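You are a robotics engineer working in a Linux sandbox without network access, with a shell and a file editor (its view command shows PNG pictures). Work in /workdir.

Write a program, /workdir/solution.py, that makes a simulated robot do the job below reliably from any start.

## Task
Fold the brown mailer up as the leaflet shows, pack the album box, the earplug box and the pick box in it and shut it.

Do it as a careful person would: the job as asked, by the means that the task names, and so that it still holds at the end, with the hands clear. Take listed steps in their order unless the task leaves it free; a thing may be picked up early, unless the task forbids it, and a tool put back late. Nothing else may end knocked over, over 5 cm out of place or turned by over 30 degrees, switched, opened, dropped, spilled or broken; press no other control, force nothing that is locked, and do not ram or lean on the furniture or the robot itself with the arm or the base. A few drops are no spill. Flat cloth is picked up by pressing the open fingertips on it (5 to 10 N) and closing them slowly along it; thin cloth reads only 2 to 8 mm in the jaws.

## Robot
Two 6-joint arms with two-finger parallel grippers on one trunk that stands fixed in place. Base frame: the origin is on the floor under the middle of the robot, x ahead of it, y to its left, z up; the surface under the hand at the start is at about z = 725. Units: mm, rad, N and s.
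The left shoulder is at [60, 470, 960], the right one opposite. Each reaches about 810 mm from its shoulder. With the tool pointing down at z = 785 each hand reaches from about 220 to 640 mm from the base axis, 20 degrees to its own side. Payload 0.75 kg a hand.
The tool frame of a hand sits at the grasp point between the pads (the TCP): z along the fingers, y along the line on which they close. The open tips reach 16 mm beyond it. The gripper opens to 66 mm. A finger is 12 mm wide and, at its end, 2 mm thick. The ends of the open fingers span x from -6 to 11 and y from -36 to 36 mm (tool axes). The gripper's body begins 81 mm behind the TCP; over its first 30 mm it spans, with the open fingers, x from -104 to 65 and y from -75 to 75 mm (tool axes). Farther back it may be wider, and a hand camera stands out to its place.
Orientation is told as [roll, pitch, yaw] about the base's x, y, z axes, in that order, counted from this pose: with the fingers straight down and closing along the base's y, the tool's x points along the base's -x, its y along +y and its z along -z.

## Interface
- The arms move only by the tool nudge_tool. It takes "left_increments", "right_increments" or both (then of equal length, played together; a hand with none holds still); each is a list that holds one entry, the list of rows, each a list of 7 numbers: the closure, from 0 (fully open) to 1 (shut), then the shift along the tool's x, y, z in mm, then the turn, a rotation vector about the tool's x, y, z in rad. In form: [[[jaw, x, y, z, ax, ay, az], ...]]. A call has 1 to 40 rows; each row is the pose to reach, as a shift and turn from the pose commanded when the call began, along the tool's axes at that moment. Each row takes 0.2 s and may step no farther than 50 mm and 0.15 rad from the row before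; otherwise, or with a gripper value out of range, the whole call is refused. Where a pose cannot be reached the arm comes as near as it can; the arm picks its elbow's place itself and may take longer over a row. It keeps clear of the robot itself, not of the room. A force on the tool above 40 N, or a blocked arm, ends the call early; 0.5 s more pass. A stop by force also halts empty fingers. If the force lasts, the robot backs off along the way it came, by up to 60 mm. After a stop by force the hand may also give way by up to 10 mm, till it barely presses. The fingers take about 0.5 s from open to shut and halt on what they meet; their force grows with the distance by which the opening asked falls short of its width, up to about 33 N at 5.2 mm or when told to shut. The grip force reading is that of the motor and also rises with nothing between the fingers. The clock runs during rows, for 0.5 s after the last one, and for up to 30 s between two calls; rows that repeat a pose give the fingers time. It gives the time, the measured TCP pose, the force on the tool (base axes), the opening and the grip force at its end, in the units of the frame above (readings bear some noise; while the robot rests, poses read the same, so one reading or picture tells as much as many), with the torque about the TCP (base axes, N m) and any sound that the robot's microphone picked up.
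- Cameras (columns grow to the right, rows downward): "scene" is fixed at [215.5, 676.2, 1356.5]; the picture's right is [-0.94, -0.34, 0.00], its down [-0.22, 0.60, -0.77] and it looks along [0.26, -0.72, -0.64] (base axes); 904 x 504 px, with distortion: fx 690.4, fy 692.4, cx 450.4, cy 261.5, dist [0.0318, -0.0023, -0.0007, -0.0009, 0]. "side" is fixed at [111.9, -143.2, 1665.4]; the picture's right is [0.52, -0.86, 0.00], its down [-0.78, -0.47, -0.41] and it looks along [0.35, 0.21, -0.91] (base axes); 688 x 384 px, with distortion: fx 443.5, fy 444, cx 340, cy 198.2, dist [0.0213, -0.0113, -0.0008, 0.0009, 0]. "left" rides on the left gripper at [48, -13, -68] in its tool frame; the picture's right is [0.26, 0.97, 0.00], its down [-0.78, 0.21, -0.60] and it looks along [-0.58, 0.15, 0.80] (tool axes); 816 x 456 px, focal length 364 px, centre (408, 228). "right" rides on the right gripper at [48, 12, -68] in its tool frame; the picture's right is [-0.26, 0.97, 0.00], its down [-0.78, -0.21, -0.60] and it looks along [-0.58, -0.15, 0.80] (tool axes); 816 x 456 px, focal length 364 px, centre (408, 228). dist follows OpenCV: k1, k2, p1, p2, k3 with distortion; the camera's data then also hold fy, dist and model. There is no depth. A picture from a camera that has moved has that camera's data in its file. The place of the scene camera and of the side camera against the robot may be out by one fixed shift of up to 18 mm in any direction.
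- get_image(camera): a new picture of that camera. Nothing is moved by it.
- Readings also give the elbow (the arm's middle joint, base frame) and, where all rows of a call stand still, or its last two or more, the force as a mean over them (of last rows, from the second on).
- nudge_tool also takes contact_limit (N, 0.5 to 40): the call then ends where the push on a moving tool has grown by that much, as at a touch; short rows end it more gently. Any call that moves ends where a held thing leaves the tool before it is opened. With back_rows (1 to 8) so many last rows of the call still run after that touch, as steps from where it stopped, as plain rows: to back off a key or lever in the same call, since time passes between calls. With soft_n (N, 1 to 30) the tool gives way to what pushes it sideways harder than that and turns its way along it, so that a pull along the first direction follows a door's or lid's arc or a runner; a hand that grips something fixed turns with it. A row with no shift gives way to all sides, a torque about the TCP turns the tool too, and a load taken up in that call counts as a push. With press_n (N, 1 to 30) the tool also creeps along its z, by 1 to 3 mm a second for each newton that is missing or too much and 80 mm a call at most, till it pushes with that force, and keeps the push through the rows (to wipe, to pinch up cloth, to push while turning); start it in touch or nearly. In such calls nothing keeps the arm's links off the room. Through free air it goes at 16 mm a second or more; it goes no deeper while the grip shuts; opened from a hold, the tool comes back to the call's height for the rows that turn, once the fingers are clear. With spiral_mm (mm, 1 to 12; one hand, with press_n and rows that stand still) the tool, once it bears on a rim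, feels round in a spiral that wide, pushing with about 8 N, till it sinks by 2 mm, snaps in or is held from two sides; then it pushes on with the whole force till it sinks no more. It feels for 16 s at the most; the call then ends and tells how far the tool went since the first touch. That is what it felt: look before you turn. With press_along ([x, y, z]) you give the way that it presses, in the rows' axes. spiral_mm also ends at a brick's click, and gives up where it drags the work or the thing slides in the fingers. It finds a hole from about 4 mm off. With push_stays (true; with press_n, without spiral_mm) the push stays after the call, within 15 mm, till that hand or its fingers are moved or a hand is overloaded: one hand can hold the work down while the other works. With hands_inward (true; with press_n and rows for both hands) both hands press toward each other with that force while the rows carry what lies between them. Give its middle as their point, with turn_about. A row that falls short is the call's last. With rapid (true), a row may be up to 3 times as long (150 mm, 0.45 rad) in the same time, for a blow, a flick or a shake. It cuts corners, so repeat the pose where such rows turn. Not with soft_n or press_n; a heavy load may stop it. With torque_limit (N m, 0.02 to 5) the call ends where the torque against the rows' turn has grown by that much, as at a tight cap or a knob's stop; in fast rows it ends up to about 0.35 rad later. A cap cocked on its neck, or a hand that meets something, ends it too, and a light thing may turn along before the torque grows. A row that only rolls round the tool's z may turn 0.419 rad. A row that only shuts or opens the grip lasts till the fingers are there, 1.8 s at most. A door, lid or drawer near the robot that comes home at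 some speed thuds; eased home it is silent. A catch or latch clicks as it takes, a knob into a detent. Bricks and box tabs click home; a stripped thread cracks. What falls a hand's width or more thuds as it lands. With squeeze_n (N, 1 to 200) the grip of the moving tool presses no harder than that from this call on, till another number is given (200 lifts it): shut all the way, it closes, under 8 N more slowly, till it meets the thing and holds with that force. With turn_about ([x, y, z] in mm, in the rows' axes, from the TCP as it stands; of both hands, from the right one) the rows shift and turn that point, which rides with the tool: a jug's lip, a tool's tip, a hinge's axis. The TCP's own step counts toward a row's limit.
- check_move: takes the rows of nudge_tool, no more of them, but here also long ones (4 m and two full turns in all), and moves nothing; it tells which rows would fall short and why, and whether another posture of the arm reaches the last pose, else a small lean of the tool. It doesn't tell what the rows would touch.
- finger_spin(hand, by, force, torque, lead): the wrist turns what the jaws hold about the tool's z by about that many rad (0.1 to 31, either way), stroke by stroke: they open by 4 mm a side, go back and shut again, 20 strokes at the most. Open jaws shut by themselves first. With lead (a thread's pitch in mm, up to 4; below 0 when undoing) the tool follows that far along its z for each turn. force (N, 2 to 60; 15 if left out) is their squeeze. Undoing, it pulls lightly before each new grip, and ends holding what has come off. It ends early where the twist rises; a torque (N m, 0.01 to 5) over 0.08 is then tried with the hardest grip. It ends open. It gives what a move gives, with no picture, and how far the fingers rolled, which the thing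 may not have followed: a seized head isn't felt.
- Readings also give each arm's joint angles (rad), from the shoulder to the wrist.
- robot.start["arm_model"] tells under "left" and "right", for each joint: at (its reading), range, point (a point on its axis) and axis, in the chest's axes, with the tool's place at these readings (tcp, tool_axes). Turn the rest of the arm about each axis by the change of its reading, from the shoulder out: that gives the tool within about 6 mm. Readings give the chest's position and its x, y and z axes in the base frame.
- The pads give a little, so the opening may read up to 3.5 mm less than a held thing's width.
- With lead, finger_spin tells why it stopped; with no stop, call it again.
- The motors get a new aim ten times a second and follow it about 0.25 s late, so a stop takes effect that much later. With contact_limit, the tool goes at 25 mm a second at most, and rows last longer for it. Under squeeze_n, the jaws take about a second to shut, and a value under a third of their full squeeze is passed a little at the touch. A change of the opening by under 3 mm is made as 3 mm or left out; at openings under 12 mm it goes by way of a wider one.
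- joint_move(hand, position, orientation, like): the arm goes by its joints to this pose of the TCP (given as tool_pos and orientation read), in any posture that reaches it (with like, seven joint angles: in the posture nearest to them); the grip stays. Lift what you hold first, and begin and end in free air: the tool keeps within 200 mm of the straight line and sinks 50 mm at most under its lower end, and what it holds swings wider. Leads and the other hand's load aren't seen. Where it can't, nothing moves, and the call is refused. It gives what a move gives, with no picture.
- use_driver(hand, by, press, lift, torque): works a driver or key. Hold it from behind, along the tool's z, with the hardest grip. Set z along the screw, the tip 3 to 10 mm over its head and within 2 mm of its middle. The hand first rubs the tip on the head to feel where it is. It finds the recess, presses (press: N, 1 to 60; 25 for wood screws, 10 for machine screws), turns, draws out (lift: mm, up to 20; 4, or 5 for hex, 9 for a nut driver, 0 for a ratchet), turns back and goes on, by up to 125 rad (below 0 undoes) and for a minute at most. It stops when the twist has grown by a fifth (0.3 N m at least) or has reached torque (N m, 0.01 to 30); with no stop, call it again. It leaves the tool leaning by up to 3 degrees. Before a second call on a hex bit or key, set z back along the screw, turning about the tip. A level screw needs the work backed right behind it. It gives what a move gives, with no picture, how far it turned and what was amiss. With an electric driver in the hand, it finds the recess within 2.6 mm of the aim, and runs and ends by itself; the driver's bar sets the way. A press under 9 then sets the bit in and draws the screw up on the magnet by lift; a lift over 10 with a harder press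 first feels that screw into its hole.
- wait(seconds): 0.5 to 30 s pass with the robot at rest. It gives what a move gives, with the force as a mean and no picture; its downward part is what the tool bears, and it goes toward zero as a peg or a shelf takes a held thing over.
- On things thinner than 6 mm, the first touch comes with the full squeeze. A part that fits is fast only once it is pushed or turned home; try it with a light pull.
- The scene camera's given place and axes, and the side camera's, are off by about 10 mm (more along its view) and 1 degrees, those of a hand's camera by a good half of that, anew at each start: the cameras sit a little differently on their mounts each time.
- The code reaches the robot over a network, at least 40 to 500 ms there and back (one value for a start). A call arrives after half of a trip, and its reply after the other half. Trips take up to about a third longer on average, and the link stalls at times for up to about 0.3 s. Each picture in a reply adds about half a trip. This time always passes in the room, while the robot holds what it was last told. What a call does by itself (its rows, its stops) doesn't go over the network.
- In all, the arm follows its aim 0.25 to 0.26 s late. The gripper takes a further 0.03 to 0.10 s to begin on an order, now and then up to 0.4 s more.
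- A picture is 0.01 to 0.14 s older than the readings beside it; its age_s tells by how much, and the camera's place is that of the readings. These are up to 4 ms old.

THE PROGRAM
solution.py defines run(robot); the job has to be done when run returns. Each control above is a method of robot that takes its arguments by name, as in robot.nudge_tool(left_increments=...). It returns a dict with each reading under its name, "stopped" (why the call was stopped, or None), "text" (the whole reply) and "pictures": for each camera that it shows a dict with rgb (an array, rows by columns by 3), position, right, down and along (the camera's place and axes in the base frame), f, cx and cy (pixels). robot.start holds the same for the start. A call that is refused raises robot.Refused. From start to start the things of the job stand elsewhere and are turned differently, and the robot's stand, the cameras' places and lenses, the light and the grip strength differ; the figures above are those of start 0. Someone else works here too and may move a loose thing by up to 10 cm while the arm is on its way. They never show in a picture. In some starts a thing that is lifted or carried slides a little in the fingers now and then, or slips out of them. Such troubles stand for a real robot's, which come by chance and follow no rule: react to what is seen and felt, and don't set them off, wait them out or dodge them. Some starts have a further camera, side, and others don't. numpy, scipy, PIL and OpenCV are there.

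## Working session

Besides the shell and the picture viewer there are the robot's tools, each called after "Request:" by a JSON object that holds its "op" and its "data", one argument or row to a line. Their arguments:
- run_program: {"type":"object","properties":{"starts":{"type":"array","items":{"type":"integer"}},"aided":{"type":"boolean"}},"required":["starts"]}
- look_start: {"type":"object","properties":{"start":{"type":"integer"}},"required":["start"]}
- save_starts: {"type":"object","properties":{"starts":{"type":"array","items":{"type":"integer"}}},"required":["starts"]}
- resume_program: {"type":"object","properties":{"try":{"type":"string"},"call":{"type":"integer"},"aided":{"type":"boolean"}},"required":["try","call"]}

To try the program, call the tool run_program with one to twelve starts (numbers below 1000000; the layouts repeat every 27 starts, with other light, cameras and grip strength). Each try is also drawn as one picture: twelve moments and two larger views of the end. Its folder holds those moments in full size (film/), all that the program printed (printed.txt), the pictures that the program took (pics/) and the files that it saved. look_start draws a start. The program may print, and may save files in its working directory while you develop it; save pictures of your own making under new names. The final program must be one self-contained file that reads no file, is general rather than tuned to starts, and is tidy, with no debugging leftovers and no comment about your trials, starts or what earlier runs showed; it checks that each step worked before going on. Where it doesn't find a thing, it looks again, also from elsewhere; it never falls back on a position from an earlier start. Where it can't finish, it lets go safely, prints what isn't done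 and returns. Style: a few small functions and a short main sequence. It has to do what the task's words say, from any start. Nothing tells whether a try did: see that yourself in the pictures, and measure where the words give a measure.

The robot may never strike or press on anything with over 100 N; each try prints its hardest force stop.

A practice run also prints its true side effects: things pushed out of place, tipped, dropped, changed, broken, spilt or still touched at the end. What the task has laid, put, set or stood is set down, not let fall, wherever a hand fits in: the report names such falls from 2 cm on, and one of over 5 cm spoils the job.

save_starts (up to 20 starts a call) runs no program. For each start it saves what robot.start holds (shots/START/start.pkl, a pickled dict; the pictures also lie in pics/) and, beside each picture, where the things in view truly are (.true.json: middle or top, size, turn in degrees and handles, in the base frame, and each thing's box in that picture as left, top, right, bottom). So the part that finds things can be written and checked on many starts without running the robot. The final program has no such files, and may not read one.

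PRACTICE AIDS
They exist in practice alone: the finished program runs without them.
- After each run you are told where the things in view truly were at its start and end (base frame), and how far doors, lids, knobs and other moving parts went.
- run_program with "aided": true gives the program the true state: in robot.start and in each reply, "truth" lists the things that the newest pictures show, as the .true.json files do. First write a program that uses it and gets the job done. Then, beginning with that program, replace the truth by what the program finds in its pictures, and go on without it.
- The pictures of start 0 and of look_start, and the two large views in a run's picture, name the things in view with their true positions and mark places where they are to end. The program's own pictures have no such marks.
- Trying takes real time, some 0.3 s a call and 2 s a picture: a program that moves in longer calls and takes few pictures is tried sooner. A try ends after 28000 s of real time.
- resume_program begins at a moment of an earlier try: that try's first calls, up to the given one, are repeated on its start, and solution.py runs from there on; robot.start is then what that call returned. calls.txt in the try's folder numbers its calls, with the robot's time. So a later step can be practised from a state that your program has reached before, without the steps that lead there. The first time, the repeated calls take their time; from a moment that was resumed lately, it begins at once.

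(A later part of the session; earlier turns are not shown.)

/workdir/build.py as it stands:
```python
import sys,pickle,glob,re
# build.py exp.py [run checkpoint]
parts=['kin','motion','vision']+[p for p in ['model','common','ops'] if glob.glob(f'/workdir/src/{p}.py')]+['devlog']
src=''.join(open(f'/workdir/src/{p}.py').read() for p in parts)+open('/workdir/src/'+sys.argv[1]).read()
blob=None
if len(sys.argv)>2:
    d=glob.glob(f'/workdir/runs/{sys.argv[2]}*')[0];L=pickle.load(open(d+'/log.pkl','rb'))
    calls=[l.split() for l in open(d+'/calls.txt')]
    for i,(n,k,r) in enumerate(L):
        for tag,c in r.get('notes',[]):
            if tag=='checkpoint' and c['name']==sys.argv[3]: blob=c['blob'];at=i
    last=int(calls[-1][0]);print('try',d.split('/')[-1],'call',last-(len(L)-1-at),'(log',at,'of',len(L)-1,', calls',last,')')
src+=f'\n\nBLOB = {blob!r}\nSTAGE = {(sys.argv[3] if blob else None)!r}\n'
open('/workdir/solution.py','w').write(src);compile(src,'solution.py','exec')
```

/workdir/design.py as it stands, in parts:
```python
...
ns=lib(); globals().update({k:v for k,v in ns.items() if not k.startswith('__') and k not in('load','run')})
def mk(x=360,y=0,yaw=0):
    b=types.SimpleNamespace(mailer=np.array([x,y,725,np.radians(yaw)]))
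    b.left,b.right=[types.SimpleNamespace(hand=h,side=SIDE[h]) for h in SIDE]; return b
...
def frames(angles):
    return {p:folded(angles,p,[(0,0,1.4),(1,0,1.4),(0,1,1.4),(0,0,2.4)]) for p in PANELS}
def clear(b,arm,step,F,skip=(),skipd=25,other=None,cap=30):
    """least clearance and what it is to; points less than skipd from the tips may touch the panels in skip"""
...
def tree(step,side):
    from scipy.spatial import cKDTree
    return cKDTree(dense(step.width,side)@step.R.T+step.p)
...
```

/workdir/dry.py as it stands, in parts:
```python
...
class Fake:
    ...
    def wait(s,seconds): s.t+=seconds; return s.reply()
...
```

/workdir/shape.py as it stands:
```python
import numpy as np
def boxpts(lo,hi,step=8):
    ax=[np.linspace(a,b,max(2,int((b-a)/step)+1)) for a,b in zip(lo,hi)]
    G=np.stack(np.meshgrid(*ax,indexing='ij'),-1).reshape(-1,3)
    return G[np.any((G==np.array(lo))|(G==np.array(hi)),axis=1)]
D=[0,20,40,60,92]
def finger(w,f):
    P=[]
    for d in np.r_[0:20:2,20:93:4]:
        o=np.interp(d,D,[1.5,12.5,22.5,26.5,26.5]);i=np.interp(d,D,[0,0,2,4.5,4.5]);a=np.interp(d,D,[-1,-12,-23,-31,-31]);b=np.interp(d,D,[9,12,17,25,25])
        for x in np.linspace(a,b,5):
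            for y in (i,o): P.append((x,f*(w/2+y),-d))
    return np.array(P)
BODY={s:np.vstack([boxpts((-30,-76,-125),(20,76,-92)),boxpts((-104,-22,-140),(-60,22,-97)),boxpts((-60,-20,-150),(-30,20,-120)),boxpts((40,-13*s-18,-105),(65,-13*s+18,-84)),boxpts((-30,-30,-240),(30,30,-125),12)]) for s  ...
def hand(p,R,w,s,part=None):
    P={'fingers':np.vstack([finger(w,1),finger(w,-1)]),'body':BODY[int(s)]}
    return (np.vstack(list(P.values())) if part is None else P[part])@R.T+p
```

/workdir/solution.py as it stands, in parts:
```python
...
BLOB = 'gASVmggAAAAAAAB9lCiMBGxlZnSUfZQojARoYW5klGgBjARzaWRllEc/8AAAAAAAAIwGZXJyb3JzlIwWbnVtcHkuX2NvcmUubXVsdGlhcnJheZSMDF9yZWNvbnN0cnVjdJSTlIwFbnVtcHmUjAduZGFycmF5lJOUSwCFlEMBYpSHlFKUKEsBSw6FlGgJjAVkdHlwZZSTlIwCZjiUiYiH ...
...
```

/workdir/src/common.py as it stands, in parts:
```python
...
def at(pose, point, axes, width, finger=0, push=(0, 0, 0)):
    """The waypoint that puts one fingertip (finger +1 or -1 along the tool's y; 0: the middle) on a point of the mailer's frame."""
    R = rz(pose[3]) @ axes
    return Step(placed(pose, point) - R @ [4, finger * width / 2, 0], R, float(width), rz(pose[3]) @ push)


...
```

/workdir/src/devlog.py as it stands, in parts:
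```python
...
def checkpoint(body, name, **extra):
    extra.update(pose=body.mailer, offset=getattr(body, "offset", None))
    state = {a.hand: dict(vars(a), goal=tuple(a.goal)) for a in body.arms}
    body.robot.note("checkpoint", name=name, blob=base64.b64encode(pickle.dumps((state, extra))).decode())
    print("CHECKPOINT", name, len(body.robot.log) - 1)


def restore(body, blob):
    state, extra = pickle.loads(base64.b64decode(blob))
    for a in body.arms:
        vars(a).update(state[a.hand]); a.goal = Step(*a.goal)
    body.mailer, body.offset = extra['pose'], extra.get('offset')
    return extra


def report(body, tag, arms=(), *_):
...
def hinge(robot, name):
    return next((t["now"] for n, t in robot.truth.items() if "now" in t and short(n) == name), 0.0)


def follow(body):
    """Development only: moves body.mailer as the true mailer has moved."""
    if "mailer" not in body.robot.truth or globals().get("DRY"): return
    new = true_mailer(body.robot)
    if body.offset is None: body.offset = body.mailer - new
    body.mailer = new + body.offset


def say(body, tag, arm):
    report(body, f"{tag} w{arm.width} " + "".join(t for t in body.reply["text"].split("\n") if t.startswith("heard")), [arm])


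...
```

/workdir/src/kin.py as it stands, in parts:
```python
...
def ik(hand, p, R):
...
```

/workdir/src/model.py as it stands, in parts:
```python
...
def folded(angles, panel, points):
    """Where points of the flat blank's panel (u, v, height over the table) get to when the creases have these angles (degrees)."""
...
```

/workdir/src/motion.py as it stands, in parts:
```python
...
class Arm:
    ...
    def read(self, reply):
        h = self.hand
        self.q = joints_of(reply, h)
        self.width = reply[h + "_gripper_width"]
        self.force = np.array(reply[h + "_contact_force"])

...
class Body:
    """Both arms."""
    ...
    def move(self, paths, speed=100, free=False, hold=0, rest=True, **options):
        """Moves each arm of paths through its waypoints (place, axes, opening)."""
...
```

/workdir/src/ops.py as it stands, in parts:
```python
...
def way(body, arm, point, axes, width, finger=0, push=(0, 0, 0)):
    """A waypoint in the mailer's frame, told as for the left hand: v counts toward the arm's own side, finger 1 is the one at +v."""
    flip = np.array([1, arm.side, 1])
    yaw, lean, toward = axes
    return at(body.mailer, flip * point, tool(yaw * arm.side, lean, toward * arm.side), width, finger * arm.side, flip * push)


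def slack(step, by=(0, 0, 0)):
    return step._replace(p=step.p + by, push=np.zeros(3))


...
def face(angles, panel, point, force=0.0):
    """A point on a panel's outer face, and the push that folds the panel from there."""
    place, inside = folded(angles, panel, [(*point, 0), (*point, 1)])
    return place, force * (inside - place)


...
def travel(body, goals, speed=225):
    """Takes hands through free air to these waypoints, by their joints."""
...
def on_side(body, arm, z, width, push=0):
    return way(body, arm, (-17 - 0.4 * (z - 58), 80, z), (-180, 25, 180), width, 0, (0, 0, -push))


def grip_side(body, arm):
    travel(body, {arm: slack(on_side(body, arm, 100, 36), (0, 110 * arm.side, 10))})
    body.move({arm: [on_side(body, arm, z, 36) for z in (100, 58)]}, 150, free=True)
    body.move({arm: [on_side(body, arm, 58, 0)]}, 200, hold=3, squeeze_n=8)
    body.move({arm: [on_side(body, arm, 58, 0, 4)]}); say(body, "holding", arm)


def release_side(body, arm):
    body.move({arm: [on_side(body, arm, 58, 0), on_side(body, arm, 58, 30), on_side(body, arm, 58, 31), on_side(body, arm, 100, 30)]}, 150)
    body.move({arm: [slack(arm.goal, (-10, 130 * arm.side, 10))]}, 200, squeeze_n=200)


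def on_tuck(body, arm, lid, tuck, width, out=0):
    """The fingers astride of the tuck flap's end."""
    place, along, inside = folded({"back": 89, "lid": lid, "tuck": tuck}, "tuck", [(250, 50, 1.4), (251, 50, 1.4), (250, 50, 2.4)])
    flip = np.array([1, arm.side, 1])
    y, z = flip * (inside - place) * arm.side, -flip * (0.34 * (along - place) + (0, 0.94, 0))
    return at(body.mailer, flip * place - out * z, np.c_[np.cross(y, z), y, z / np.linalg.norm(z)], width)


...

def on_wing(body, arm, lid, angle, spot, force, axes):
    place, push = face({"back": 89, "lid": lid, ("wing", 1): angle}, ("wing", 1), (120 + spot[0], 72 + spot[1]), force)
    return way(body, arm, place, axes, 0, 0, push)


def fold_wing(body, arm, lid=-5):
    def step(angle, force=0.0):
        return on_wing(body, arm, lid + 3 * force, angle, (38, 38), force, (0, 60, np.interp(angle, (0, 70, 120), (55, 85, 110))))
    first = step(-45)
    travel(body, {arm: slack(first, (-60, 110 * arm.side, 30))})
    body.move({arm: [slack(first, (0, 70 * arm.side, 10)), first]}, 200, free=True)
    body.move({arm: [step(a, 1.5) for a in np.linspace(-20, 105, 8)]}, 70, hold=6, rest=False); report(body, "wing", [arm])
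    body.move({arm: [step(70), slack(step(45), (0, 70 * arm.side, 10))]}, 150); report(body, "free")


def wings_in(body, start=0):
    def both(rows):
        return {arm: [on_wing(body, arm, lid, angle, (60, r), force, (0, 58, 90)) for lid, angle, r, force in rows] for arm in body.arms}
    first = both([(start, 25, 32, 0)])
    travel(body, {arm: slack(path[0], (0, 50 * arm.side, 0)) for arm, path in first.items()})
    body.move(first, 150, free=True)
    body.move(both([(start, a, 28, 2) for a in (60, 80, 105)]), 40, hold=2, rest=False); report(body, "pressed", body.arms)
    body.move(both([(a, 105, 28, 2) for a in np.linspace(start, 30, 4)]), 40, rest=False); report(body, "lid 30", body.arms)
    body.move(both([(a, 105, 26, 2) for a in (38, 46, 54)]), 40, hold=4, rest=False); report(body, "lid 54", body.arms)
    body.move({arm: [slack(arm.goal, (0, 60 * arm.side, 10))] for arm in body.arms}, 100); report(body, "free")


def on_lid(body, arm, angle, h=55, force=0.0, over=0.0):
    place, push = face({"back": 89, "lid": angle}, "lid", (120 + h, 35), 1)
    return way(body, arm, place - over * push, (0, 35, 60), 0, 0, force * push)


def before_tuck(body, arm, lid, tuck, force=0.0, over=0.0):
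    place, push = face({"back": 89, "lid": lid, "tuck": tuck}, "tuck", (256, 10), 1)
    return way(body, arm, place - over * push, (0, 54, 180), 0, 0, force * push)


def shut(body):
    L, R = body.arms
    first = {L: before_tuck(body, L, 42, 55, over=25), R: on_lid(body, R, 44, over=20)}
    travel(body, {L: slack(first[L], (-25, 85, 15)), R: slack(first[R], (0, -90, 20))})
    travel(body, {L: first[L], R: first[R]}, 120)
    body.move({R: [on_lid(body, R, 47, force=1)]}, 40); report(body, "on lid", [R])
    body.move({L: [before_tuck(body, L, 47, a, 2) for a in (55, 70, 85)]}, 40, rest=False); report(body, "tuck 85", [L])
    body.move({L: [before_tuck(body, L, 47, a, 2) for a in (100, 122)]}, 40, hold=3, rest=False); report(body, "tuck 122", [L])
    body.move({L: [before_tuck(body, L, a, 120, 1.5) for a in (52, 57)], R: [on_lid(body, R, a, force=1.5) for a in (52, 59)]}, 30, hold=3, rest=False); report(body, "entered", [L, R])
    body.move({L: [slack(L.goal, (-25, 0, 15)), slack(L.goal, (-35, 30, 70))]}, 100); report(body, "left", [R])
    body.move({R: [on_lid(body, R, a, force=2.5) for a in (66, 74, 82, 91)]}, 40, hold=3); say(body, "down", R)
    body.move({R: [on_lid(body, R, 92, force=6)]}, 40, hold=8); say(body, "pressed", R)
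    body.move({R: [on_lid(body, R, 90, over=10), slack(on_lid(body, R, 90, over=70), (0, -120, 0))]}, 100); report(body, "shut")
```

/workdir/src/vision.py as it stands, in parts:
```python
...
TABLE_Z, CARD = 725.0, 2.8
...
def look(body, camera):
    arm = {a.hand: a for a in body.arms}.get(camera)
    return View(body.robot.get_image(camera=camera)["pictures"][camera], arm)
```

Request:
{"op": "resume_program", "data": {
  "try": "037_start21",
  "call": 276,
  "aided": true
}}

```text
start 21: the program ran to its end; ended at 1023 s after 46 calls; force stops 0; side effects: none; picture: runs/038_start21/film.png
truly, at the start (base frame, mm): brown mailer middle [347.0, 9.0, 726.0], turned -91.0 degrees; album box middle [275.0, 307.0, 733.0], turned 87.0 degrees; brown mailer inside top [351.0, 9.0, 728.0], turned -91.0 degrees; earplug box middle [574.0, -264.0, 733.0], turned 62.0 degrees; pick box middle [545.0, 206.0, 733.0], turned 86.0 degrees; brown mailer right outer wall middle [345.0, -110.0, 726.0], turned to -0.0 degrees (shut 90.0, open 0.0); brown mailer right wall top middle [344.0, -149.0, 726.0], turned to -0.0 degrees (shut 90.0, open 0.0); brown mailer right front ear middle [262.0, -90.0, 726.0], turned to -0.0 degrees (shut 90.0, open 0.0); brown mailer right back ear middle [428.0, -94.0, 726.0], turned to 0.0 degrees (shut 90.0, open 0.0); brown mailer right inner wall middle [343.0, -187.0, 726.0], turned to -0.0 degrees (shut 90.0, open 0.0); brown mailer front wall middle [263.0, 11.0, 726.0], turned to 0.0 degrees (shut 90.0, open 0.0); brown mailer back wall middle [432.0, 7.0, 726.0], turned to -0.0 degrees (shut 90.0, open 0.0); brown mailer right lid wing middle [511.0, -93.0, 726.0], turned to 0.0 degrees (shut 90.0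, open 0.0); brown mailer left inner wall middle [352.0, 205.0, 726.0], turned to -0.0 degrees (shut 90.0, open 0.0); brown mailer lid middle [515.0, 5.0, 726.0], turned to -0.0 degrees (shut 90.0, open 0.0); brown mailer left wall top middle [351.0, 167.0, 726.0], turned to -0.0 degrees (shut 90.0, open 0.0)
truly, at the end (base frame, mm): brown mailer middle [293.0, 39.0, 726.0], turned -139.0 degrees; album box middle [296.0, 25.0, 768.0], turned -139.0 degrees; brown mailer inside top [295.0, 36.0, 728.0], turned -139.0 degrees; earplug box middle [294.0, 35.0, 736.0], turned -49.0 degrees; pick box middle [297.0, 33.0, 752.0], turned 131.0 degrees; brown mailer tuck flap middle [302.0, 29.0, 910.0], turned to 49.4 degrees (shut 90.0, open 0.0); brown mailer lid middle [321.0, 6.0, 845.0], turned to 3.8 degrees (shut 90.0, open 0.0); brown mailer right lid wing middle [247.0, -57.0, 843.0], turned to 4.8 degrees (shut 90.0, open 0.0); brown mailer right wall top middle [232.0, -14.0, 798.0], turned to 80.1 degrees (shut 90.0, open 0.0); brown mailer front wall middle [260.0, 76.0, 762.0], turned to 89.9 degrees (shut 90.0, open 0.0); brown mailer left wall top middle [353.0, 92.0, 798.0], turned to 82.3 degrees (shut 90.0, open 0.0); brown mailer left lid wing middle [394.0, 72.0, 844.0], turned to 3.0 degrees (shut 90.0, open 0.0); brown mailer right inner wall middle [235.0, -12.0, 764.0], turned to 99.2 degrees (shut 90.0, open 0.0); brown mailer left front ear middle [335.0, 112.0, 760.0], turned to 89.4 degrees (shut 90.0, open 0.0); brown mailer left inner wall middle [350.0, 89.0, 764.0], turned to 97.1 degrees (shut 90.0, open 0.0); brown mailer right outer wall middle [230.0, -16.0, 762.0], turned to 89.7 degrees (shut 90.0, open 0.0)
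truly, parts that move: brown mailer right outer wall turns from 90 (shut) to 0 (open) degrees: -0 at the start, -0 to 90.2 on the way, 89.7 at the end; brown mailer right wall top turns from 90 (shut) to 0 (open) degrees: -0 at the start, -0 to 82.5 on the way, 80.1 at the end; brown mailer right front ear turns from 90 (shut) to 0 (open) degrees: -0 at the start, -0 to 89.4 on the way, 89.4 at the end; brown mailer right back ear turns from 90 (shut) to 0 (open) degrees: 0 at the start, 0 to 89.7 on the way, 89.4 at the end; brown mailer right inner wall turns from 90 (shut) to 0 (open) degrees: -0 at the start, -0 to 109.9 on the way, 99.2 at the end; brown mailer front wall turns from 90 (shut) to 0 (open) degrees: 0 at the start, 0 to 91 on the way, 89.9 at the end; brown mailer back wall turns from 90 (shut) to 0 (open) degrees: -0 at the start, -0 to 91.1 on the way, 91 at the end; brown mailer right lid wing turns from 90 (shut) to 0 (open) degrees: 0 at the start, -0.8 to 17 on the way, 4.8 at the end
 Rin=99 Rtop=81
7 pinched w1.8 : l(111,50,191) e(-0,-0,3) | M377,-3,-1 back=89 front=90 Lin=96 lid=-28 Rin=99 Rtop=81
8 tuck: l(57,49,160) e(-2,-1,3) | M378,-4,-2 back=89 front=90 Ltop=83 lid=-24 Rin=99 Rtop=81 tuck=111
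9 eased: l(32,49,189) e(-3,-1,2) | M378,-3,-1 back=91 front=90 Ltop=83 lid=-8 Rin=99 Rtop=81 tuck=59
10 free: | M378,-3,-1 back=91 front=90 Ltop=83 lid=-19 Rin=99 Rtop=81 tuck=60
CHECKPOINT tuck 10
13 wing: l(24,67,118) e(8,4,5) | M370,-1,3 front=90 Lin=96 Lwing=17 Ltop=83 lid=23 Rin=100 Rtop=81 tuck=51
14 free: | M371,-1,2 back=91 front=90 Lin=96 Lwing=5 Ltop=83 lid=4 Rin=100 Rtop=81
20 holding w8.8 : l(-17,80,57) e(-0,-0,-1) | M371,-3,1 back=91 front=90 Lin=97 Lwing=5 Ltop=83 lid=4 Rtop=80 tuck=49
23 wing: r(22,-67,117) e(5,-3,4) | M361,-5,-3 front=90 Lin=97 Lwing=5 Ltop=83 lid=22 Rin=99 Rwing=17 Rtop=80
24 free: | M364,-5,-1 back=91 front=90 Lin=97 Lwing=5 Ltop=83 lid=4 Rwing=5 Rtop=80
CHECKPOINT wings 27
30 pressed: l(25,62,136) e(-5,-4,2) r(27,-64,135) e(-2,2,0) | M354,5,-12 Lin=97 Lwing=3 Ltop=82 lid=2 Rin=99 Rwing=5 Rtop=80 tuck=49
31 lid 30: l(-6,62,114) e(-3,-4,2) r(-4,-65,113) e(-1,1,1) | M337,9,-23 Lin=97 Lwing=3 Ltop=82 lid=4 Rin=99 Rwing=5 Rtop=80 tuck=49
32 lid 54: l(-16,62,91) e(-3,-5,2) r(-16,-64,90) e(-3,2,2) | M329,11,-27 Lin=97 Lwing=3 Ltop=82 lid=4 Rin=99 Rwing=5 Rtop=80
33 free: | M329,11,-28 Lin=97 Lwing=3 Ltop=82 lid=4 Rin=99 Rwing=5 Rtop=80
CHECKPOINT in 34
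37 on lid: r(9,-38,109) e(-2,-3,-3) | M304,29,-43 back=91 front=90 Lin=97 Lwing=3 Ltop=82 lid=5 Rin=99 Rwing=5 Rtop=80 tuck=49
38 tuck 85: l(-49,13,110) e(1,3,-2) | M304,29,-43 back=91 front=90 Lin=97 Ltop=82 lid=5 Rin=99 Rwing=5 Rtop=80 tuck=49
39 tuck 122: l(-26,14,98) e(2,4,1) | M304,29,-43 back=91 front=90 Lin=97 Lwing=3 Ltop=82 lid=5 Rwing=5 Rtop=80 tuck=49
40 entered: l(-30,12,85) e(2,2,2) r(1,-36,100) e(-3,-1,-3) | M298,34,-46 back=91 front=90 Lin=97 Ltop=82 lid=5 Rin=99 Rwing=5 Rtop=80 tuck=49
41 left: r(1,-36,99) e(-4,-1,-3) | M298,34,-46 back=91 front=90 Lin=97 Lwing=3 Ltop=82 lid=5 Rin=99 Rwing=5 Rtop=80 tuck=49
42 down w0.0 : r(-5,-37,69) e(-1,-2,-5) | M293,39,-49 back=91 front=90 Lin=97 Lwing=3 Ltop=82 lid=4 Rin=99 Rwing=5 Rtop=80 tuck=49
43 pressed w0.0 : r(-6,-42,63) e(-1,-7,-10) | M293,39,-49 back=91 front=90 Lin=97 Lwing=3 Ltop=82 lid=4 Rin=99 Rwing=5 Rtop=80 tuck=49
44 shut: | M293,39,-49 front=90 Lin=97 Lwing=3 Ltop=82 lid=4 Rin=99 Rwing=5 Rtop=80 tuck=49
45 end: | M293,39,-49 front=90 Lin=97 Lwing=3 Ltop=82 lid=4 Rin=99 Rwing=5 Rtop=80 tuck=49
```

```bash
cd /workdir && python3 - <<'EOF'
s=open('src/ops.py').read()
a=s.index("def on_tuck("); b=s.index("def on_wing(")
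s=s[:a]+'''FLAPS = {("wing", 1): ((178, 110), 30, 1), "tuck": ((258, 30), 35, 1)}


def on_flap(body, arm, flap, lid, angle, width, out=0):
    """The fingers astride of one of the lid's flaps."""
    spot, bearing, sign = FLAPS[flap]
    toward = np.cos(np.radians(bearing)), np.sin(np.radians(bearing)), 0
    points = folded({"back": 89, "lid": lid, flap: angle}, flap, np.array([(0, 0, 0), toward, (0, 0, 1)]) + (*spot, CARD / 2)) * [1, arm.side, 1]
    y, z = (points[2] - points[0]) * arm.side * sign, points[0] - points[1]
    return at(body.mailer, points[0] - out * z, np.c_[np.cross(y, z), y, z], width)


def fold_flap(body, arm, flap, lid, top, held=-12):
    first = on_flap(body, arm, flap, lid, 0, 66, 55)
    travel(body, {arm: slack(first, (-30, 60 * arm.side, 10))})
    body.move({arm: [first, on_flap(body, arm, flap, lid, 0, 66)]}, 150, free=True)
    body.move({arm: [on_flap(body, arm, flap, lid, 0, 0)]}, 80, hold=2, squeeze_n=200); say(body, "pinched", arm)
    body.move({arm: [on_flap(body, arm, flap, np.interp(a, (0, 45), (lid, held)), a, 0) for a in np.linspace(0, top, 9)]}, 200, hold=8); report(body, "folded", [arm])
    body.move({arm: [on_flap(body, arm, flap, held, a, 0) for a in np.linspace(top, top - 55, 5)]}, 200)
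    body.move({arm: [on_flap(body, arm, flap, held, top - 55, 26, out) for out in (0, 60)]}, 120); report(body, "free")
    body.move({arm: [slack(arm.goal, (0, 120 * arm.side, 0))]}, 200)


'''+s[b:]
a=s.index("def fold_wing("); b=s.index("def wings_in(")
s=s[:a]+s[b:]
open('src/ops.py','w').write(s)
EOF
cat > d1.py <<'EOF'
from design import *
b=mk(372); L,R=b.left,b.right
A={'front':90,'back':89}
for s in (1,-1): A.update({('front ear',s):89,('back ear',s):89,('outer',s):90,('top',s):85,('inner',s):95})
def W(a): return {('wing',1):a,('wing',-1):a}
f=lambda c:f'{c[0]:.0f}{c[1]}'
T=tree(on_side(b,R,58,9),-1)
def q(s): return np.degrees(ik('left',s.p-16*s.R[:,2],s.R))
for flap,spot,bearings,top in ((('wing',1),(178,110),(10,20,30),128),('tuck',(258,35),(25,35,45),118)):
 for bearing in bearings:
  for sign in (1,-1):
    ns['FLAPS'][flap]=(spot,bearing,sign); o=[]
    for l,a,w,out in ((-27,0,66,55),(-27,0,66,0),(-17,30,3,0),(-12,60,3,0),(-12,90,3,0),(-12,top,3,0),(-12,top-55,26,60)):
        st=on_flap(b,L,flap,l,a,w,out); F=frames({**A,**W(66*(flap=='tuck')),('wing',-1):66,'lid':l,flap:a})
        o.append(f(clear(b,L,st,F,(flap,),70,T))+f'[{q(st)[4]:.0f},{q(st)[5]:.0f}]')
    print(flap,bearing,sign,*o)
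EOF
python3 d1.py
```

```text
('wing', 1) 10 1 -16reach[118,-133] 2tuck[101,-127] -0tuck[78,-156] 2tuck[71,166] 2tuck[77,132] -4tuck[94,92] 55reach[83,151]
('wing', 1) 10 -1 -21reach[118,47] 3reach[103,52] 6tuck[79,23] 5tuck[72,-13] 9tuck[78,-48] -6tuck[95,-87] 34tuck[84,-29]
('wing', 1) 20 1 13reach[99,-124] 18tuck[89,-121] 17tuck[64,-152] 15tuck[56,164] 11tuck[67,126] -4tuck[94,89] 85j5[68,147]
('wing', 1) 20 -1 8reach[101,55] 22tuck[90,58] 21tuck[65,28] 18tuck[57,-15] 14tuck[68,-54] -9tuck[94,-91] 88reach[69,-33]
('wing', 1) 30 1 43reach[88,-116] 36tuck[81,-114] 32lid[50,-144] 32lid[41,160] 28tuck[58,117] -6hand[94,86] 73straight[54,139]
('wing', 1) 30 -1 38reach[89,63] 37tuck[81,65] 32lid[51,35] 32lid[42,-19] 27tuck[59,-62] -3tuck[94,-94] 74straight[55,-40]
tuck 25 1 -54reach[111,-139] -36reach[107,-139] 40lid[50,-126] 23straight[21,159] 22Lwing[54,112] -5platform[87,110] 31straight[26,154]
tuck 25 -1 -60reach[111,40] -42reach[106,40] 40lid[51,53] 24hand[22,-19] 10hand[54,-67] -6front[87,-70] 32straight[27,-25]
tuck 35 1 -20reach[105,-138] -9reach[98,-137] 39lid[41,-111] 7straight[10,117] 12Lwing[52,99] -5platform[86,106] 13straight[14,118]
tuck 35 -1 -26reach[104,41] -15reach[100,41] 39lid[42,68] 7straight[10,-57] 21hand[51,-80] -5platform[86,-73] 13straight[14,-58]
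tuck 45 1 14reach[88,-124] 19reach[81,-123] 39lid[37,-89] 14straight[15,43] 2Lwing[52,86] -6Lwing[84,103] 12j3[17,52]
tuck 45 -1 8reach[89,54] 13reach[83,55] 39lid[37,89] 13straight[14,-135] 14Lwing[52,-93] -5Louter[84,-76] 1j3[16,-125]
```

```bash
cd /workdir && cat > d1.py <<'EOF'
from design import *
b=mk(372); L,R=b.left,b.right
A={'front':90,'back':89}
for s in (1,-1): A.update({('front ear',s):89,('back ear',s):89,('outer',s):90,('top',s):85,('inner',s):95})
def W(a): return {('wing',1):a,('wing',-1):a}
f=lambda c:f'{c[0]:.0f}{c[1]}'
T=tree(on_side(b,R,58,9),-1)
def q(s): return np.degrees(ik('left',s.p-16*s.R[:,2],s.R))
for flap,spots,bearings,held in ((('wing',1),((178,110),(178,118)),(25,32),-20),('tuck',((258,45),(265,40)),(50,58,66),-22)):
 for spot in spots:
  for bearing in bearings:
   for sign in (1,-1):
    ns['FLAPS'][flap]=(spot,bearing,sign); o=[]
    for l,a,w,out in ((-27 if flap!='tuck' else held,0,66,55),(held,60,3,0),(held,90,3,0),(held,105,3,0),(held,120,3,0),(held,60,26,60)):
        st=on_flap(b,L,flap,l,a,w,out); F=frames({**A,**W(62*(flap=='tuck')),('wing',-1):62,'lid':l,flap:a})
        o.append(f(clear(b,L,st,F,(flap,),70,T))+f'[{q(st)[4]:.0f},{q(st)[5]:.0f}]')
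    print(flap[0],spot,bearing,sign,*o)
EOF
python3 d1.py
```

```text
wing (178, 110) 25 1 28reach[93,-120] 20j5[58,168] 19tuck[71,129] 17tuck[82,113] 7reach[97,99] 21j5[67,168]
wing (178, 110) 25 -1 23reach[94,59] 25tuck[60,-12] 20tuck[72,-51] 17tuck[83,-66] -1tuck[97,-80] 90reach[68,-12]
wing (178, 110) 32 1 49reach[87,-114] 24j5[48,167] 51Lwing[64,123] 28tuck[77,109] -1hand[94,97] 25j5[55,166]
wing (178, 110) 32 -1 44reach[87,64] 32lid[49,-13] 30tuck[65,-56] 26tuck[78,-70] 11reach[95,-82] 76straight[56,-13]
wing (178, 118) 25 1 32reach[93,-119] 20j5[58,168] 27tuck[71,128] 23tuck[82,112] 5hand[97,98] 21j5[66,168]
wing (178, 118) 25 -1 27reach[94,60] 29tuck[59,-12] 24tuck[72,-51] 21tuck[83,-67] 6reach[98,-81] 93straight[67,-12]
wing (178, 118) 32 1 53reach[87,-113] 25j5[47,167] 49hand[64,123] 33hand[78,108] -7hand[95,96] 26j5[55,166]
wing (178, 118) 32 -1 48reach[87,65] 40tuck[48,-13] 34tuck[65,-56] 29hand[78,-71] 11reach[95,-83] 76straight[56,-14]
t (258, 45) 50 1 54reach[77,-111] 22straight[20,-12] 1Lwing[42,68] -12j3[60,83] -13j3[76,95] 25straight[22,-17]
t (258, 45) 50 -1 49reach[78,67] 20straight[19,167] -1j3[42,-111] -15j3[60,-96] -14j3[76,-84] 23straight[21,161]
t (258, 45) 58 1 80reach[73,-101] 23Lwing[31,-5] -1Lwing[48,58] -4Lwing[61,76] -7Lwing[74,91] 44straight[35,-7]
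t (258, 45) 58 -1 74reach[73,77] 1j5[30,174] 2Lwing[47,-121] -3Lwing[61,-103] -6Lwing[75,-88] 10j5[34,172]
t (258, 45) 66 1 98straight[70,-91] 17Lwing[43,-2] -1Lwing[54,50] -4Lwing[63,70] -7Lwing[73,86] 42Lwing[47,-2]
t (258, 45) 66 -1 98straight[71,87] -9j5[42,178] -0Lwing[53,-129] -4Lwing[64,-109] -8Lwing[74,-93] -7j5[46,177]
t (265, 40) 50 1 49reach[78,-113] 20straight[19,-14] -1j3[42,69] -14j3[60,84] -14j3[76,96] 23straight[21,-20]
t (265, 40) 50 -1 43reach[79,65] 19straight[18,165] -7j3[41,-110] -10j3[59,-95] -10j3[76,-84] 22straight[20,158]
t (265, 40) 58 1 74reach[73,-103] 28Lwing[30,-6] 0Lwing[47,59] -4Lwing[61,77] -8Lwing[75,92] 42straight[33,-8]
t (265, 40) 58 -1 69reach[73,75] 4j5[29,173] 8Lwing[47,-121] -1Lwing[61,-102] -3Lwing[75,-88] 13j5[32,170]
t (265, 40) 66 1 97reach[70,-93] 22Lwing[42,-2] -1Lwing[53,51] -4Lwing[63,71] -7Lwing[73,87] 46Lwing[46,-3]
t (265, 40) 66 -1 93reach[71,85] -7j5[41,177] 1Lwing[53,-129] -3Lwing[63,-109] -6Lwing[74,-92] -4j5[45,176]
```

```bash
cd /workdir && python3 - <<'EOF'
s=open('src/ops.py').read()
s=s.replace('''FLAPS = {("wing", 1): ((178, 110), 30, 1), "tuck": ((258, 30), 35, 1)}''','''FLAPS = {("wing", 1): ((176, 114), 30, -1), "tuck": ((260, 42), 57, 1)}''').replace("def fold_flap(body, arm, flap, lid, top, held=-12)","def fold_flap(body, arm, flap, lid, top, held=-20)")
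s=s.replace("np.linspace(top, top - 55, 5)","np.linspace(top, top - 48, 5)").replace("held, top - 55, 26, out","held, top - 48, 26, out")
a=s.index("def wings_in("); b=s.index("def on_lid(")
s=s[:a]+'''def wings_in(body, start=0):
    def both(rows):
        return {arm: [on_wing(body, arm, lid, angle, (61, r), force, (0, 58, 90)) for lid, angle, r, force in rows] for arm in body.arms}
    first = both([(start, 35, 36, 0)])
    travel(body, {arm: slack(path[0], (0, 50 * arm.side, 0)) for arm, path in first.items()})
    body.move(first, 150, free=True)
    body.move(both([(start, a, 34, 2) for a in (60, 80, 103)]), 40, hold=2, rest=False); report(body, "pressed", body.arms)
    body.move(both([(a, 103, 34, 2) for a in np.linspace(start, 15, 4)]), 40, rest=False); report(body, "lid 15", body.arms)
    body.move(both([(a, 103, 34, 2) for a in (22, 30)]), 40, rest=False); report(body, "lid 30", body.arms)
    body.move(both([(a, 103, 32, 2) for a in (37, 44, 51)]), 40, hold=4, rest=False); report(body, "lid 51", body.arms)
    body.move({arm: [slack(arm.goal, (0, 60 * arm.side, 10))] for arm in body.arms}, 100); report(body, "free")


'''+s[b:]
s=s.replace("before_tuck(body, L, 42, 55, over=25)","before_tuck(body, L, 42, 38, over=25)").replace("for a in (55, 70, 85)]","for a in (38, 55, 70, 85)]")
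open('src/ops.py','w').write(s)
EOF
cat > src/exp19.py <<'EOF'


def main(robot):
    body = Body(robot); L, R = body.arms
    restore(body, BLOB); follow(body)
    grip_side(body, R); follow(body)
    fold_flap(body, L, ("wing", 1), -27, 120)
    release_side(body, R); follow(body)
    grip_side(body, L); follow(body)
    fold_flap(body, R, ("wing", 1), -20, 120); follow(body)
    checkpoint(body, "two")
    fold_flap(body, R, "tuck", -20, 92)
    release_side(body, L); follow(body)
    look(body, "scene")
    checkpoint(body, "wings")
    wings_in(body, -18); follow(body)
    look(body, "scene")
    checkpoint(body, "in")
    if hinge(robot, "lid") > 25 or globals().get("DRY"):
        shut(body)
        robot.wait(seconds=5); report(body, "end")
        look(body, "scene")
EOF
python3 build.py exp19.py 037 packed && python3 dry.py
```

```text
try 037_start21 call 276 (log 71 of 71 , calls 276 )

time 171 calls 51
!! left reach 8:10 9:18
```

Request:
{"op": "resume_program", "data": {
  "try": "037_start21",
  "call": 276,
  "aided": true
}}

```text
start 21: the program ran to its end; ended at 1001 s after 42 calls; force stops 0; side effects: none; picture: runs/039_start21/film.png
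truly, at the start (base frame, mm): brown mailer middle [347.0, 9.0, 726.0], turned -91.0 degrees; album box middle [275.0, 307.0, 733.0], turned 87.0 degrees; brown mailer inside top [351.0, 9.0, 728.0], turned -91.0 degrees; earplug box middle [574.0, -264.0, 733.0], turned 62.0 degrees; pick box middle [545.0, 206.0, 733.0], turned 86.0 degrees; brown mailer right outer wall middle [345.0, -110.0, 726.0], turned to -0.0 degrees (shut 90.0, open 0.0); brown mailer right wall top middle [344.0, -149.0, 726.0], turned to -0.0 degrees (shut 90.0, open 0.0); brown mailer right front ear middle [262.0, -90.0, 726.0], turned to -0.0 degrees (shut 90.0, open 0.0); brown mailer right back ear middle [428.0, -94.0, 726.0], turned to 0.0 degrees (shut 90.0, open 0.0); brown mailer right inner wall middle [343.0, -187.0, 726.0], turned to -0.0 degrees (shut 90.0, open 0.0); brown mailer front wall middle [263.0, 11.0, 726.0], turned to 0.0 degrees (shut 90.0, open 0.0); brown mailer back wall middle [432.0, 7.0, 726.0], turned to -0.0 degrees (shut 90.0, open 0.0); brown mailer right lid wing middle [511.0, -93.0, 726.0], turned to 0.0 degrees (shut 90.0, open 0.0); brown mailer left inner wall middle [352.0, 205.0, 726.0], turned to -0.0 degrees (shut 90.0, open 0.0); brown mailer lid middle [515.0, 5.0, 726.0], turned to -0.0 degrees (shut 90.0, open 0.0); brown mailer left wall top middle [351.0, 167.0, 726.0], turned to -0.0 degrees (shut 90.0, open 0.0)
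truly, at the end (base frame, mm): brown mailer middle [375.0, -4.0, 726.0], turned -91.0 degrees; album box middle [387.0, -12.0, 768.0], turned -91.0 degrees; brown mailer inside top [379.0, -4.0, 728.0], turned -91.0 degrees; earplug box middle [378.0, -6.0, 736.0], turned -2.0 degrees; pick box middle [382.0, -6.0, 752.0], turned 178.0 degrees; brown mailer left wall top middle [377.0, 76.0, 798.0], turned to 82.2 degrees (shut 90.0, open 0.0); brown mailer right wall top middle [374.0, -85.0, 798.0], turned to 80.3 degrees (shut 90.0, open 0.0); brown mailer right lid wing middle [421.0, -88.0, 850.0], turned to 66.3 degrees (shut 90.0, open 0.0); brown mailer left lid wing middle [424.0, 77.0, 850.0], turned to 66.9 degrees (shut 90.0, open 0.0); brown mailer right outer wall middle [374.0, -88.0, 762.0], turned to 89.7 degrees (shut 90.0, open 0.0); brown mailer left outer wall middle [377.0, 79.0, 762.0], turned to 89.7 degrees (shut 90.0, open 0.0); brown mailer right inner wall middle [374.0, -81.0, 764.0], turned to 99.1 degrees (shut 90.0, open 0.0); brown mailer left inner wall middle [377.0, 72.0, 764.0], turned to 97.1 degrees (shut 90.0, open 0.0); brown mailer right front ear middle [346.0, -84.0, 760.0], turned to 89.4 degrees (shut 90.0, open 0.0); brown mailer right back ear middle [401.0, -85.0, 760.0], turned to 89.4 degrees (shut 90.0, open 0.0); brown mailer left back ear middle [404.0, 75.0, 760.0], turned to 89.4 degrees (shut 90.0, open 0.0)
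truly, parts that move: brown mailer right outer wall turns from 90 (shut) to 0 (open) degrees: -0 at the start, -0 to 89.8 on the way, 89.7 at the end; brown mailer right wall top turns from 90 (shut) to 0 (open) degrees: -0 at the start, -0 to 81.1 on the way, 80.3 at the end; brown mailer right front ear turns from 90 (shut) to 0 (open) degrees: -0 at the start, -0 to 89.5 on the way, 89.4 at the end; brown mailer right back ear turns from 90 (shut) to 0 (open) degrees: 0 at the start, 0 to 89.5 on the way, 89.4 at the end; brown mailer right inner wall turns from 90 (shut) to 0 (open) degrees: -0 at the start, -0 to 99.4 on the way, 99.1 at the end; brown mailer front wall turns from 90 (shut) to 0 (open) degrees: 0 at the start, 0 to 89.9 on the way, 89.9 at the end; brown mailer back wall turns from 90 (shut) to 0 (open) degrees: -0 at the start, -0 to 89.9 on the way, 89.9 at the end; brown mailer right lid wing turns from 90 (shut) to 0 (open) degrees: 0 at the start, -0.7 to 120.3 on the way, 66.3 at the end
4 holding w8.8 : r(-16,-80,58) e(1,0,0) | M376,-3,-1 back=89 front=90 Ltop=83 lid=-27 Rin=99 Rtop=81
7 pinched w1.8 : l(74,114,123) e(-2,0,1) | M376,-3,-1 back=89 front=90 Ltop=83 lid=-27 Rin=99 Rtop=81
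8 folded: l(37,52,137) e(1,1,-1) | M377,-4,-2 front=90 Lwing=121 Ltop=83 lid=-21 Rin=99 Rtop=81
10 free: | M376,-4,-1 back=90 front=90 Lwing=67 lid=-21 Rin=99 Rtop=81
17 holding w8.8 : l(-17,80,58) e(0,-0,0) | M375,-6,-1 back=90 front=90 Lin=98 Lwing=67 Ltop=83 lid=-21 Rtop=80
20 pinched w2.0 : r(71,-114,125) e(0,0,0) | M375,-6,-1 back=90 front=90 Lin=98 Lwing=67 Ltop=83 lid=-22 Rtop=80
21 folded: r(36,-49,139) e(-1,2,1) | M375,-6,-1 back=90 front=90 Lin=98 Lwing=67 Ltop=83 lid=-21 Rwing=120 Rtop=80
23 free: | M375,-5,-1 back=90 front=90 Lin=98 Lwing=67 Ltop=83 lid=-21 Rwing=66 Rtop=80
CHECKPOINT two 24
27 pinched w1.8 : r(100,-41,205) e(-0,1,1) | M375,-5,-1 back=90 front=90 Lin=98 Lwing=67 Ltop=83 lid=-21 Rin=99 Rwing=66
28 folded: r(40,-42,176) e(-1,0,1) | M376,-4,0 back=90 front=90 Lin=98 Lwing=67 Ltop=83 lid=-19 Rwing=66 Rtop=80 tuck=90
30 free: | M375,-4,-1 back=90 front=90 Lin=98 Lwing=67 Ltop=83 lid=-21 Rin=99 Rwing=66 tuck=44
CHECKPOINT wings 34
37 pressed: l(34,63,142) e(-4,-3,1) r(35,-63,141) e(-3,3,0) | M375,-4,-1 t5 Lin=97 Lwing=106 Ltop=82 lid=-26 Rin=99 Rwing=102 Rtop=80 tuck=44
38 lid 15: l(-1,62,128) e(-4,-4,4) r(0,-63,125) e(-3,3,1) | M375,-4,-1 Lin=97 Lwing=89 Ltop=82 lid=-25 Rin=99 Rwing=90 Rtop=80
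39 lid 30: l(-13,62,112) e(-4,-4,3) r(-11,-62,112) e(-2,4,2) | M375,-4,-1 Lin=97 Lwing=67 Ltop=82 Rin=99 Rwing=66 Rtop=80
40 lid 51: l(-21,62,89) e(-4,-4,2) r(-20,-62,90) e(-3,4,2) | M375,-4,-1 Lin=97 Lwing=67 Ltop=82 Rin=99 Rwing=66 Rtop=80
41 free: | M375,-4,-1 Lin=97 Lwing=67 Ltop=82 Rin=99 Rwing=66 Rtop=80
CHECKPOINT in 42
```

```bash
cd /workdir && python3 - <<'EOF'
s=open('src/ops.py').read()
a=s.index("FLAPS = ")
s=s[:a]+'''WING = ("wing", 1)


def on_flap(body, arm, hold, lid, angle, width, out=0, down=0):
    """The fingers astride of one of the lid's flaps."""
    flap, spot, bearing, sign = hold
    toward = np.cos(np.radians(bearing)), np.sin(np.radians(bearing)), 0
    points = folded({"back": 89, "lid": lid, flap: angle}, flap, np.array([(0, 0, 0), toward, (0, 0, 1)]) + (*spot, CARD / 2)) * [1, arm.side, 1]
    y, z = (points[2] - points[0]) * arm.side * sign, points[0] - points[1]
    return at(body.mailer, points[0] - out * z, np.c_[np.cross(y, z), y, z], width, 0, (0, 0, -down))


WING_HOLD, DRIVING_HOLD, TUCK_HOLD = (WING, (176, 114), 30, -1), (WING, (179, 107), 20, -1), ("tuck", (254, 54), 72, 1)


def pinch_flap(body, arm, hold, lid):
    first = on_flap(body, arm, hold, lid, 0, 66, 45)
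    travel(body, {arm: slack(first, (-30, 50 * arm.side, 0))})
    body.move({arm: [first, on_flap(body, arm, hold, lid, 0, 66)]}, 150, free=True)
    body.move({arm: [on_flap(body, arm, hold, lid, 0, 0)]}, 80, hold=2, squeeze_n=200); say(body, "pinched", arm)


def fold_flap(body, arm, hold, lid, held, top):
    body.move({arm: [on_flap(body, arm, hold, np.interp(a, (0, 45), (lid, held)), a, 0) for a in np.linspace(0, top, 9)]}, 200, hold=8); report(body, "folded", [arm])
    body.move({arm: [on_flap(body, arm, hold, held, a, 0) for a in np.linspace(top, top - 48, 5)]}, 200)


def release_flap(body, arm, width=24, out=55):
    opened = slack(arm.goal)._replace(width=width)
    body.move({arm: [opened, slack(opened, -out * opened.R[:, 2])]}, 120); report(body, "free")


def on_wing(body, arm, lid, angle, r, force=0.0):
    place, push = face({"back": 89, "lid": lid, WING: angle}, WING, (179, 72 + r), force)
    return way(body, arm, place, (0, 58, 90), 0, 0, push)


def wings_in(body, driver, pusher, start):
    def both(rows):
        return {driver: [on_flap(body, driver, DRIVING_HOLD, lid, 52 + 44 * t, 0, down=down) for lid, t, down in rows],
                pusher: [on_wing(body, pusher, lid, 62 + 37 * t, 33, 2 * t) for lid, t, down in rows]}
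    first = on_wing(body, pusher, start, 35, 36)
    travel(body, {pusher: slack(first, (0, 50 * pusher.side, 0))})
    body.move({pusher: [first, on_wing(body, pusher, start, 58, 34)]}, 100, free=True)
    body.move(both([(start, t, 4) for t in (0, 0.3, 0.6, 1)]), 100, hold=2, rest=False); report(body, "pressed", body.arms)
    body.move(both([(a, 1, 4) for a in np.linspace(start, 10, 4)]), 100, rest=False); report(body, "lid 10", body.arms)
    body.move(both([(a, 1, 3) for a in (20, 28)]), 80, rest=False); report(body, "lid 28", body.arms)
    body.move(both([(a, 1, 2) for a in (36, 44)]), 80, hold=2, rest=False); report(body, "lid 44", body.arms)
    body.move({pusher: [slack(pusher.goal, (0, 70 * pusher.side, 10))], driver: [on_flap(body, driver, DRIVING_HOLD, 44, 90, 0, down=2)]}, 100); report(body, "in")


def on_lid(body, arm, angle, h, force=0.0, over=0.0):
    place, push = face({"back": 89, "lid": angle}, "lid", (120 + h, 25), 1)
    return way(body, arm, place - over * push, (0, 35, 60), 0, 0, force * push)


def before_tuck(body, arm, lid, tuck, force=0.0, over=0.0):
    place, push = face({"back": 89, "lid": lid, "tuck": tuck}, "tuck", (259, 5), 1)
    return way(body, arm, place - over * push, (0, 54, 180), 0, 0, force * push)


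def shut(body):
    L, R = body.arms
    pinch_flap(body, L, TUCK_HOLD, 44)
    release_flap(body, R, 20, 75)
    travel(body, {R: slack(on_lid(body, R, 44, 32, over=20), (-40, -110, 50))})
    body.move({R: [on_lid(body, R, 44, 32, over=20), on_lid(body, R, 44, 32, over=1)]}, 100, free=True); report(body, "on lid", [R])
    fold_flap(body, L, TUCK_HOLD, 44, 44, 98)
    release_flap(body, L)
    checkpoint(body, "tuck")
    first = before_tuck(body, L, 42, 48, over=25)
    travel(body, {L: slack(first, (-10, 90, 25))})
    travel(body, {L: first}, 120)
    body.move({L: [before_tuck(body, L, 44, a, 2) for a in (48, 60, 72, 85)]}, 40, rest=False); report(body, "tuck 85", [L])
    body.move({L: [before_tuck(body, L, 44, a, 2.5) for a in (100, 112, 123)], R: [on_lid(body, R, 44, 32, 2)]}, 40, hold=3, rest=False); report(body, "tuck 123", [L])
    body.move({L: [before_tuck(body, L, a, 120, 2) for a in (50, 56)], R: [on_lid(body, R, a, 34, 4) for a in (51, 58)]}, 30, hold=3, rest=False); report(body, "entered", [L, R])
    stop = way(body, L, (-51.5, 5, 60), (0, 54, 180), 0)
    body.move({L: [slack(L.goal, (-22, 0, 6)), slack(stop, (-8, 0, 0)), stop]}, 60); report(body, "left", [R])
    body.move({R: [on_lid(body, R, a, h, 4) for a, h in ((66, 40), (74, 48), (82, 56), (91, 64))]}, 40, hold=3); say(body, "down", R)
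    body.move({R: [on_lid(body, R, 92, 66, 6)]}, 40, hold=8); say(body, "pressed", R)
    body.move({R: [on_lid(body, R, 90, 66, over=10), slack(on_lid(body, R, 90, 66, over=70), (0, -120, 0))], L: [slack(stop, (-15, 0, 10)), slack(stop, (-15, 30, 70))]}, 100); report(body, "shut")
'''
open('src/ops.py','w').write(s)
EOF
cat > src/exp19.py <<'EOF'


def main(robot):
    body = Body(robot); L, R = body.arms
    restore(body, BLOB); follow(body)
    grip_side(body, R); follow(body)
    pinch_flap(body, L, WING_HOLD, -27)
    fold_flap(body, L, WING_HOLD, -27, -15, 120)
    release_flap(body, L)
    body.move({L: [slack(L.goal, (-20, 120, 0))]}, 200)
    release_side(body, R); follow(body)
    grip_side(body, L); follow(body)
    pinch_flap(body, R, DRIVING_HOLD, -18)
    fold_flap(body, R, DRIVING_HOLD, -18, -12, 100); follow(body)
    release_side(body, L); follow(body)
    checkpoint(body, "wings")
    wings_in(body, R, L, -12); follow(body)
    look(body, "scene")
    checkpoint(body, "in")
    if hinge(robot, "Lwing") > 80 or globals().get("DRY"):
        shut(body)
        robot.wait(seconds=5); report(body, "end")
        look(body, "scene")
EOF
python3 build.py exp19.py 037 packed && V=1 python3 dry.py; cat > d1.py <<'EOF'
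from design import *
b=mk(374); L,R=b.left,b.right
A={'front':90,'back':89}
for s in (1,-1): A.update({('front ear',s):89,('back ear',s):89,('outer',s):90,('top',s):85,('inner',s):95})
def W(a): return {('wing',1):a,('wing',-1):a}
f=lambda c:f'{c[0]:.0f}{c[1]}'
print('drive',[f(clear(b,L,on_flap(b,L,DRIVING_HOLD,l,a,w,o),frames({**A,'lid':l,**W(a)}),(WING,),70,tree(on_wing(b,R,l,99,33),-1) if a>52 else None)) for l,a,w,o in ((-18,0,66,45),(-12,52,3,0),(-12,100,3,0),(20,96,3,0),(44,96,3,0),(44,90,20,0),(44,90,20,75))])
print('tuck',[f(clear(b,L,on_flap(b,L,TUCK_HOLD,44,a,w,o),frames({**A,'lid':44,**W(88),'tuck':a}),('tuck',),50,tree(on_flap(b,R,DRIVING_HOLD,44,90,3) if a==0 else on_lid(b,R,44,32),-1))) for a,w,o in ((0,66,0),(30,3,0),(60,3,0),(80,3,0),(98,3,0),(50,24,0))])
print('lid',[f(clear(b,R,on_lid(b,R,l,h),frames({**A,'lid':l,'tuck':t,**W(88)}),('lid',),20)) for l,t,h in ((44,0,32),(58,115,34),(90,90,64))])
EOF
python3 d1.py
```

```text
try 037_start21 call 276 (log 71 of 71 , calls 276 )
4 holding w0.0 ; 7 pinched w0.0 ; 8 folded; 10 free; 17 holding w0.0 ; 20 pinched w0.0 ; 21 folded; 27 pressed; 28 lid 10; 29 lid 28; 30 lid 44; 31 in; 34 pinched w0.0 ; 35 free; 37 on lid; 38 folded; 40 free; 43 tuck 85; 44 tuck 123; 45 entered; 46 left; 47 down w0.0 ; 48 pressed w0.0 ; 49 shut; 50 end; 
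time 176 calls 50
!! right platform 35:4 36:6
!! left platform 41:0 49:17
drive ['42reach', '19tuck', '13tuck', '13tuck', '13Ltop', '13Ltop', '0platform']
tuck ['41hand', '30lid', '19Lwing', '9Lwing', '-0Lwing', '19Lwing']
lid ['8lid', '11lid', '8lid']
```

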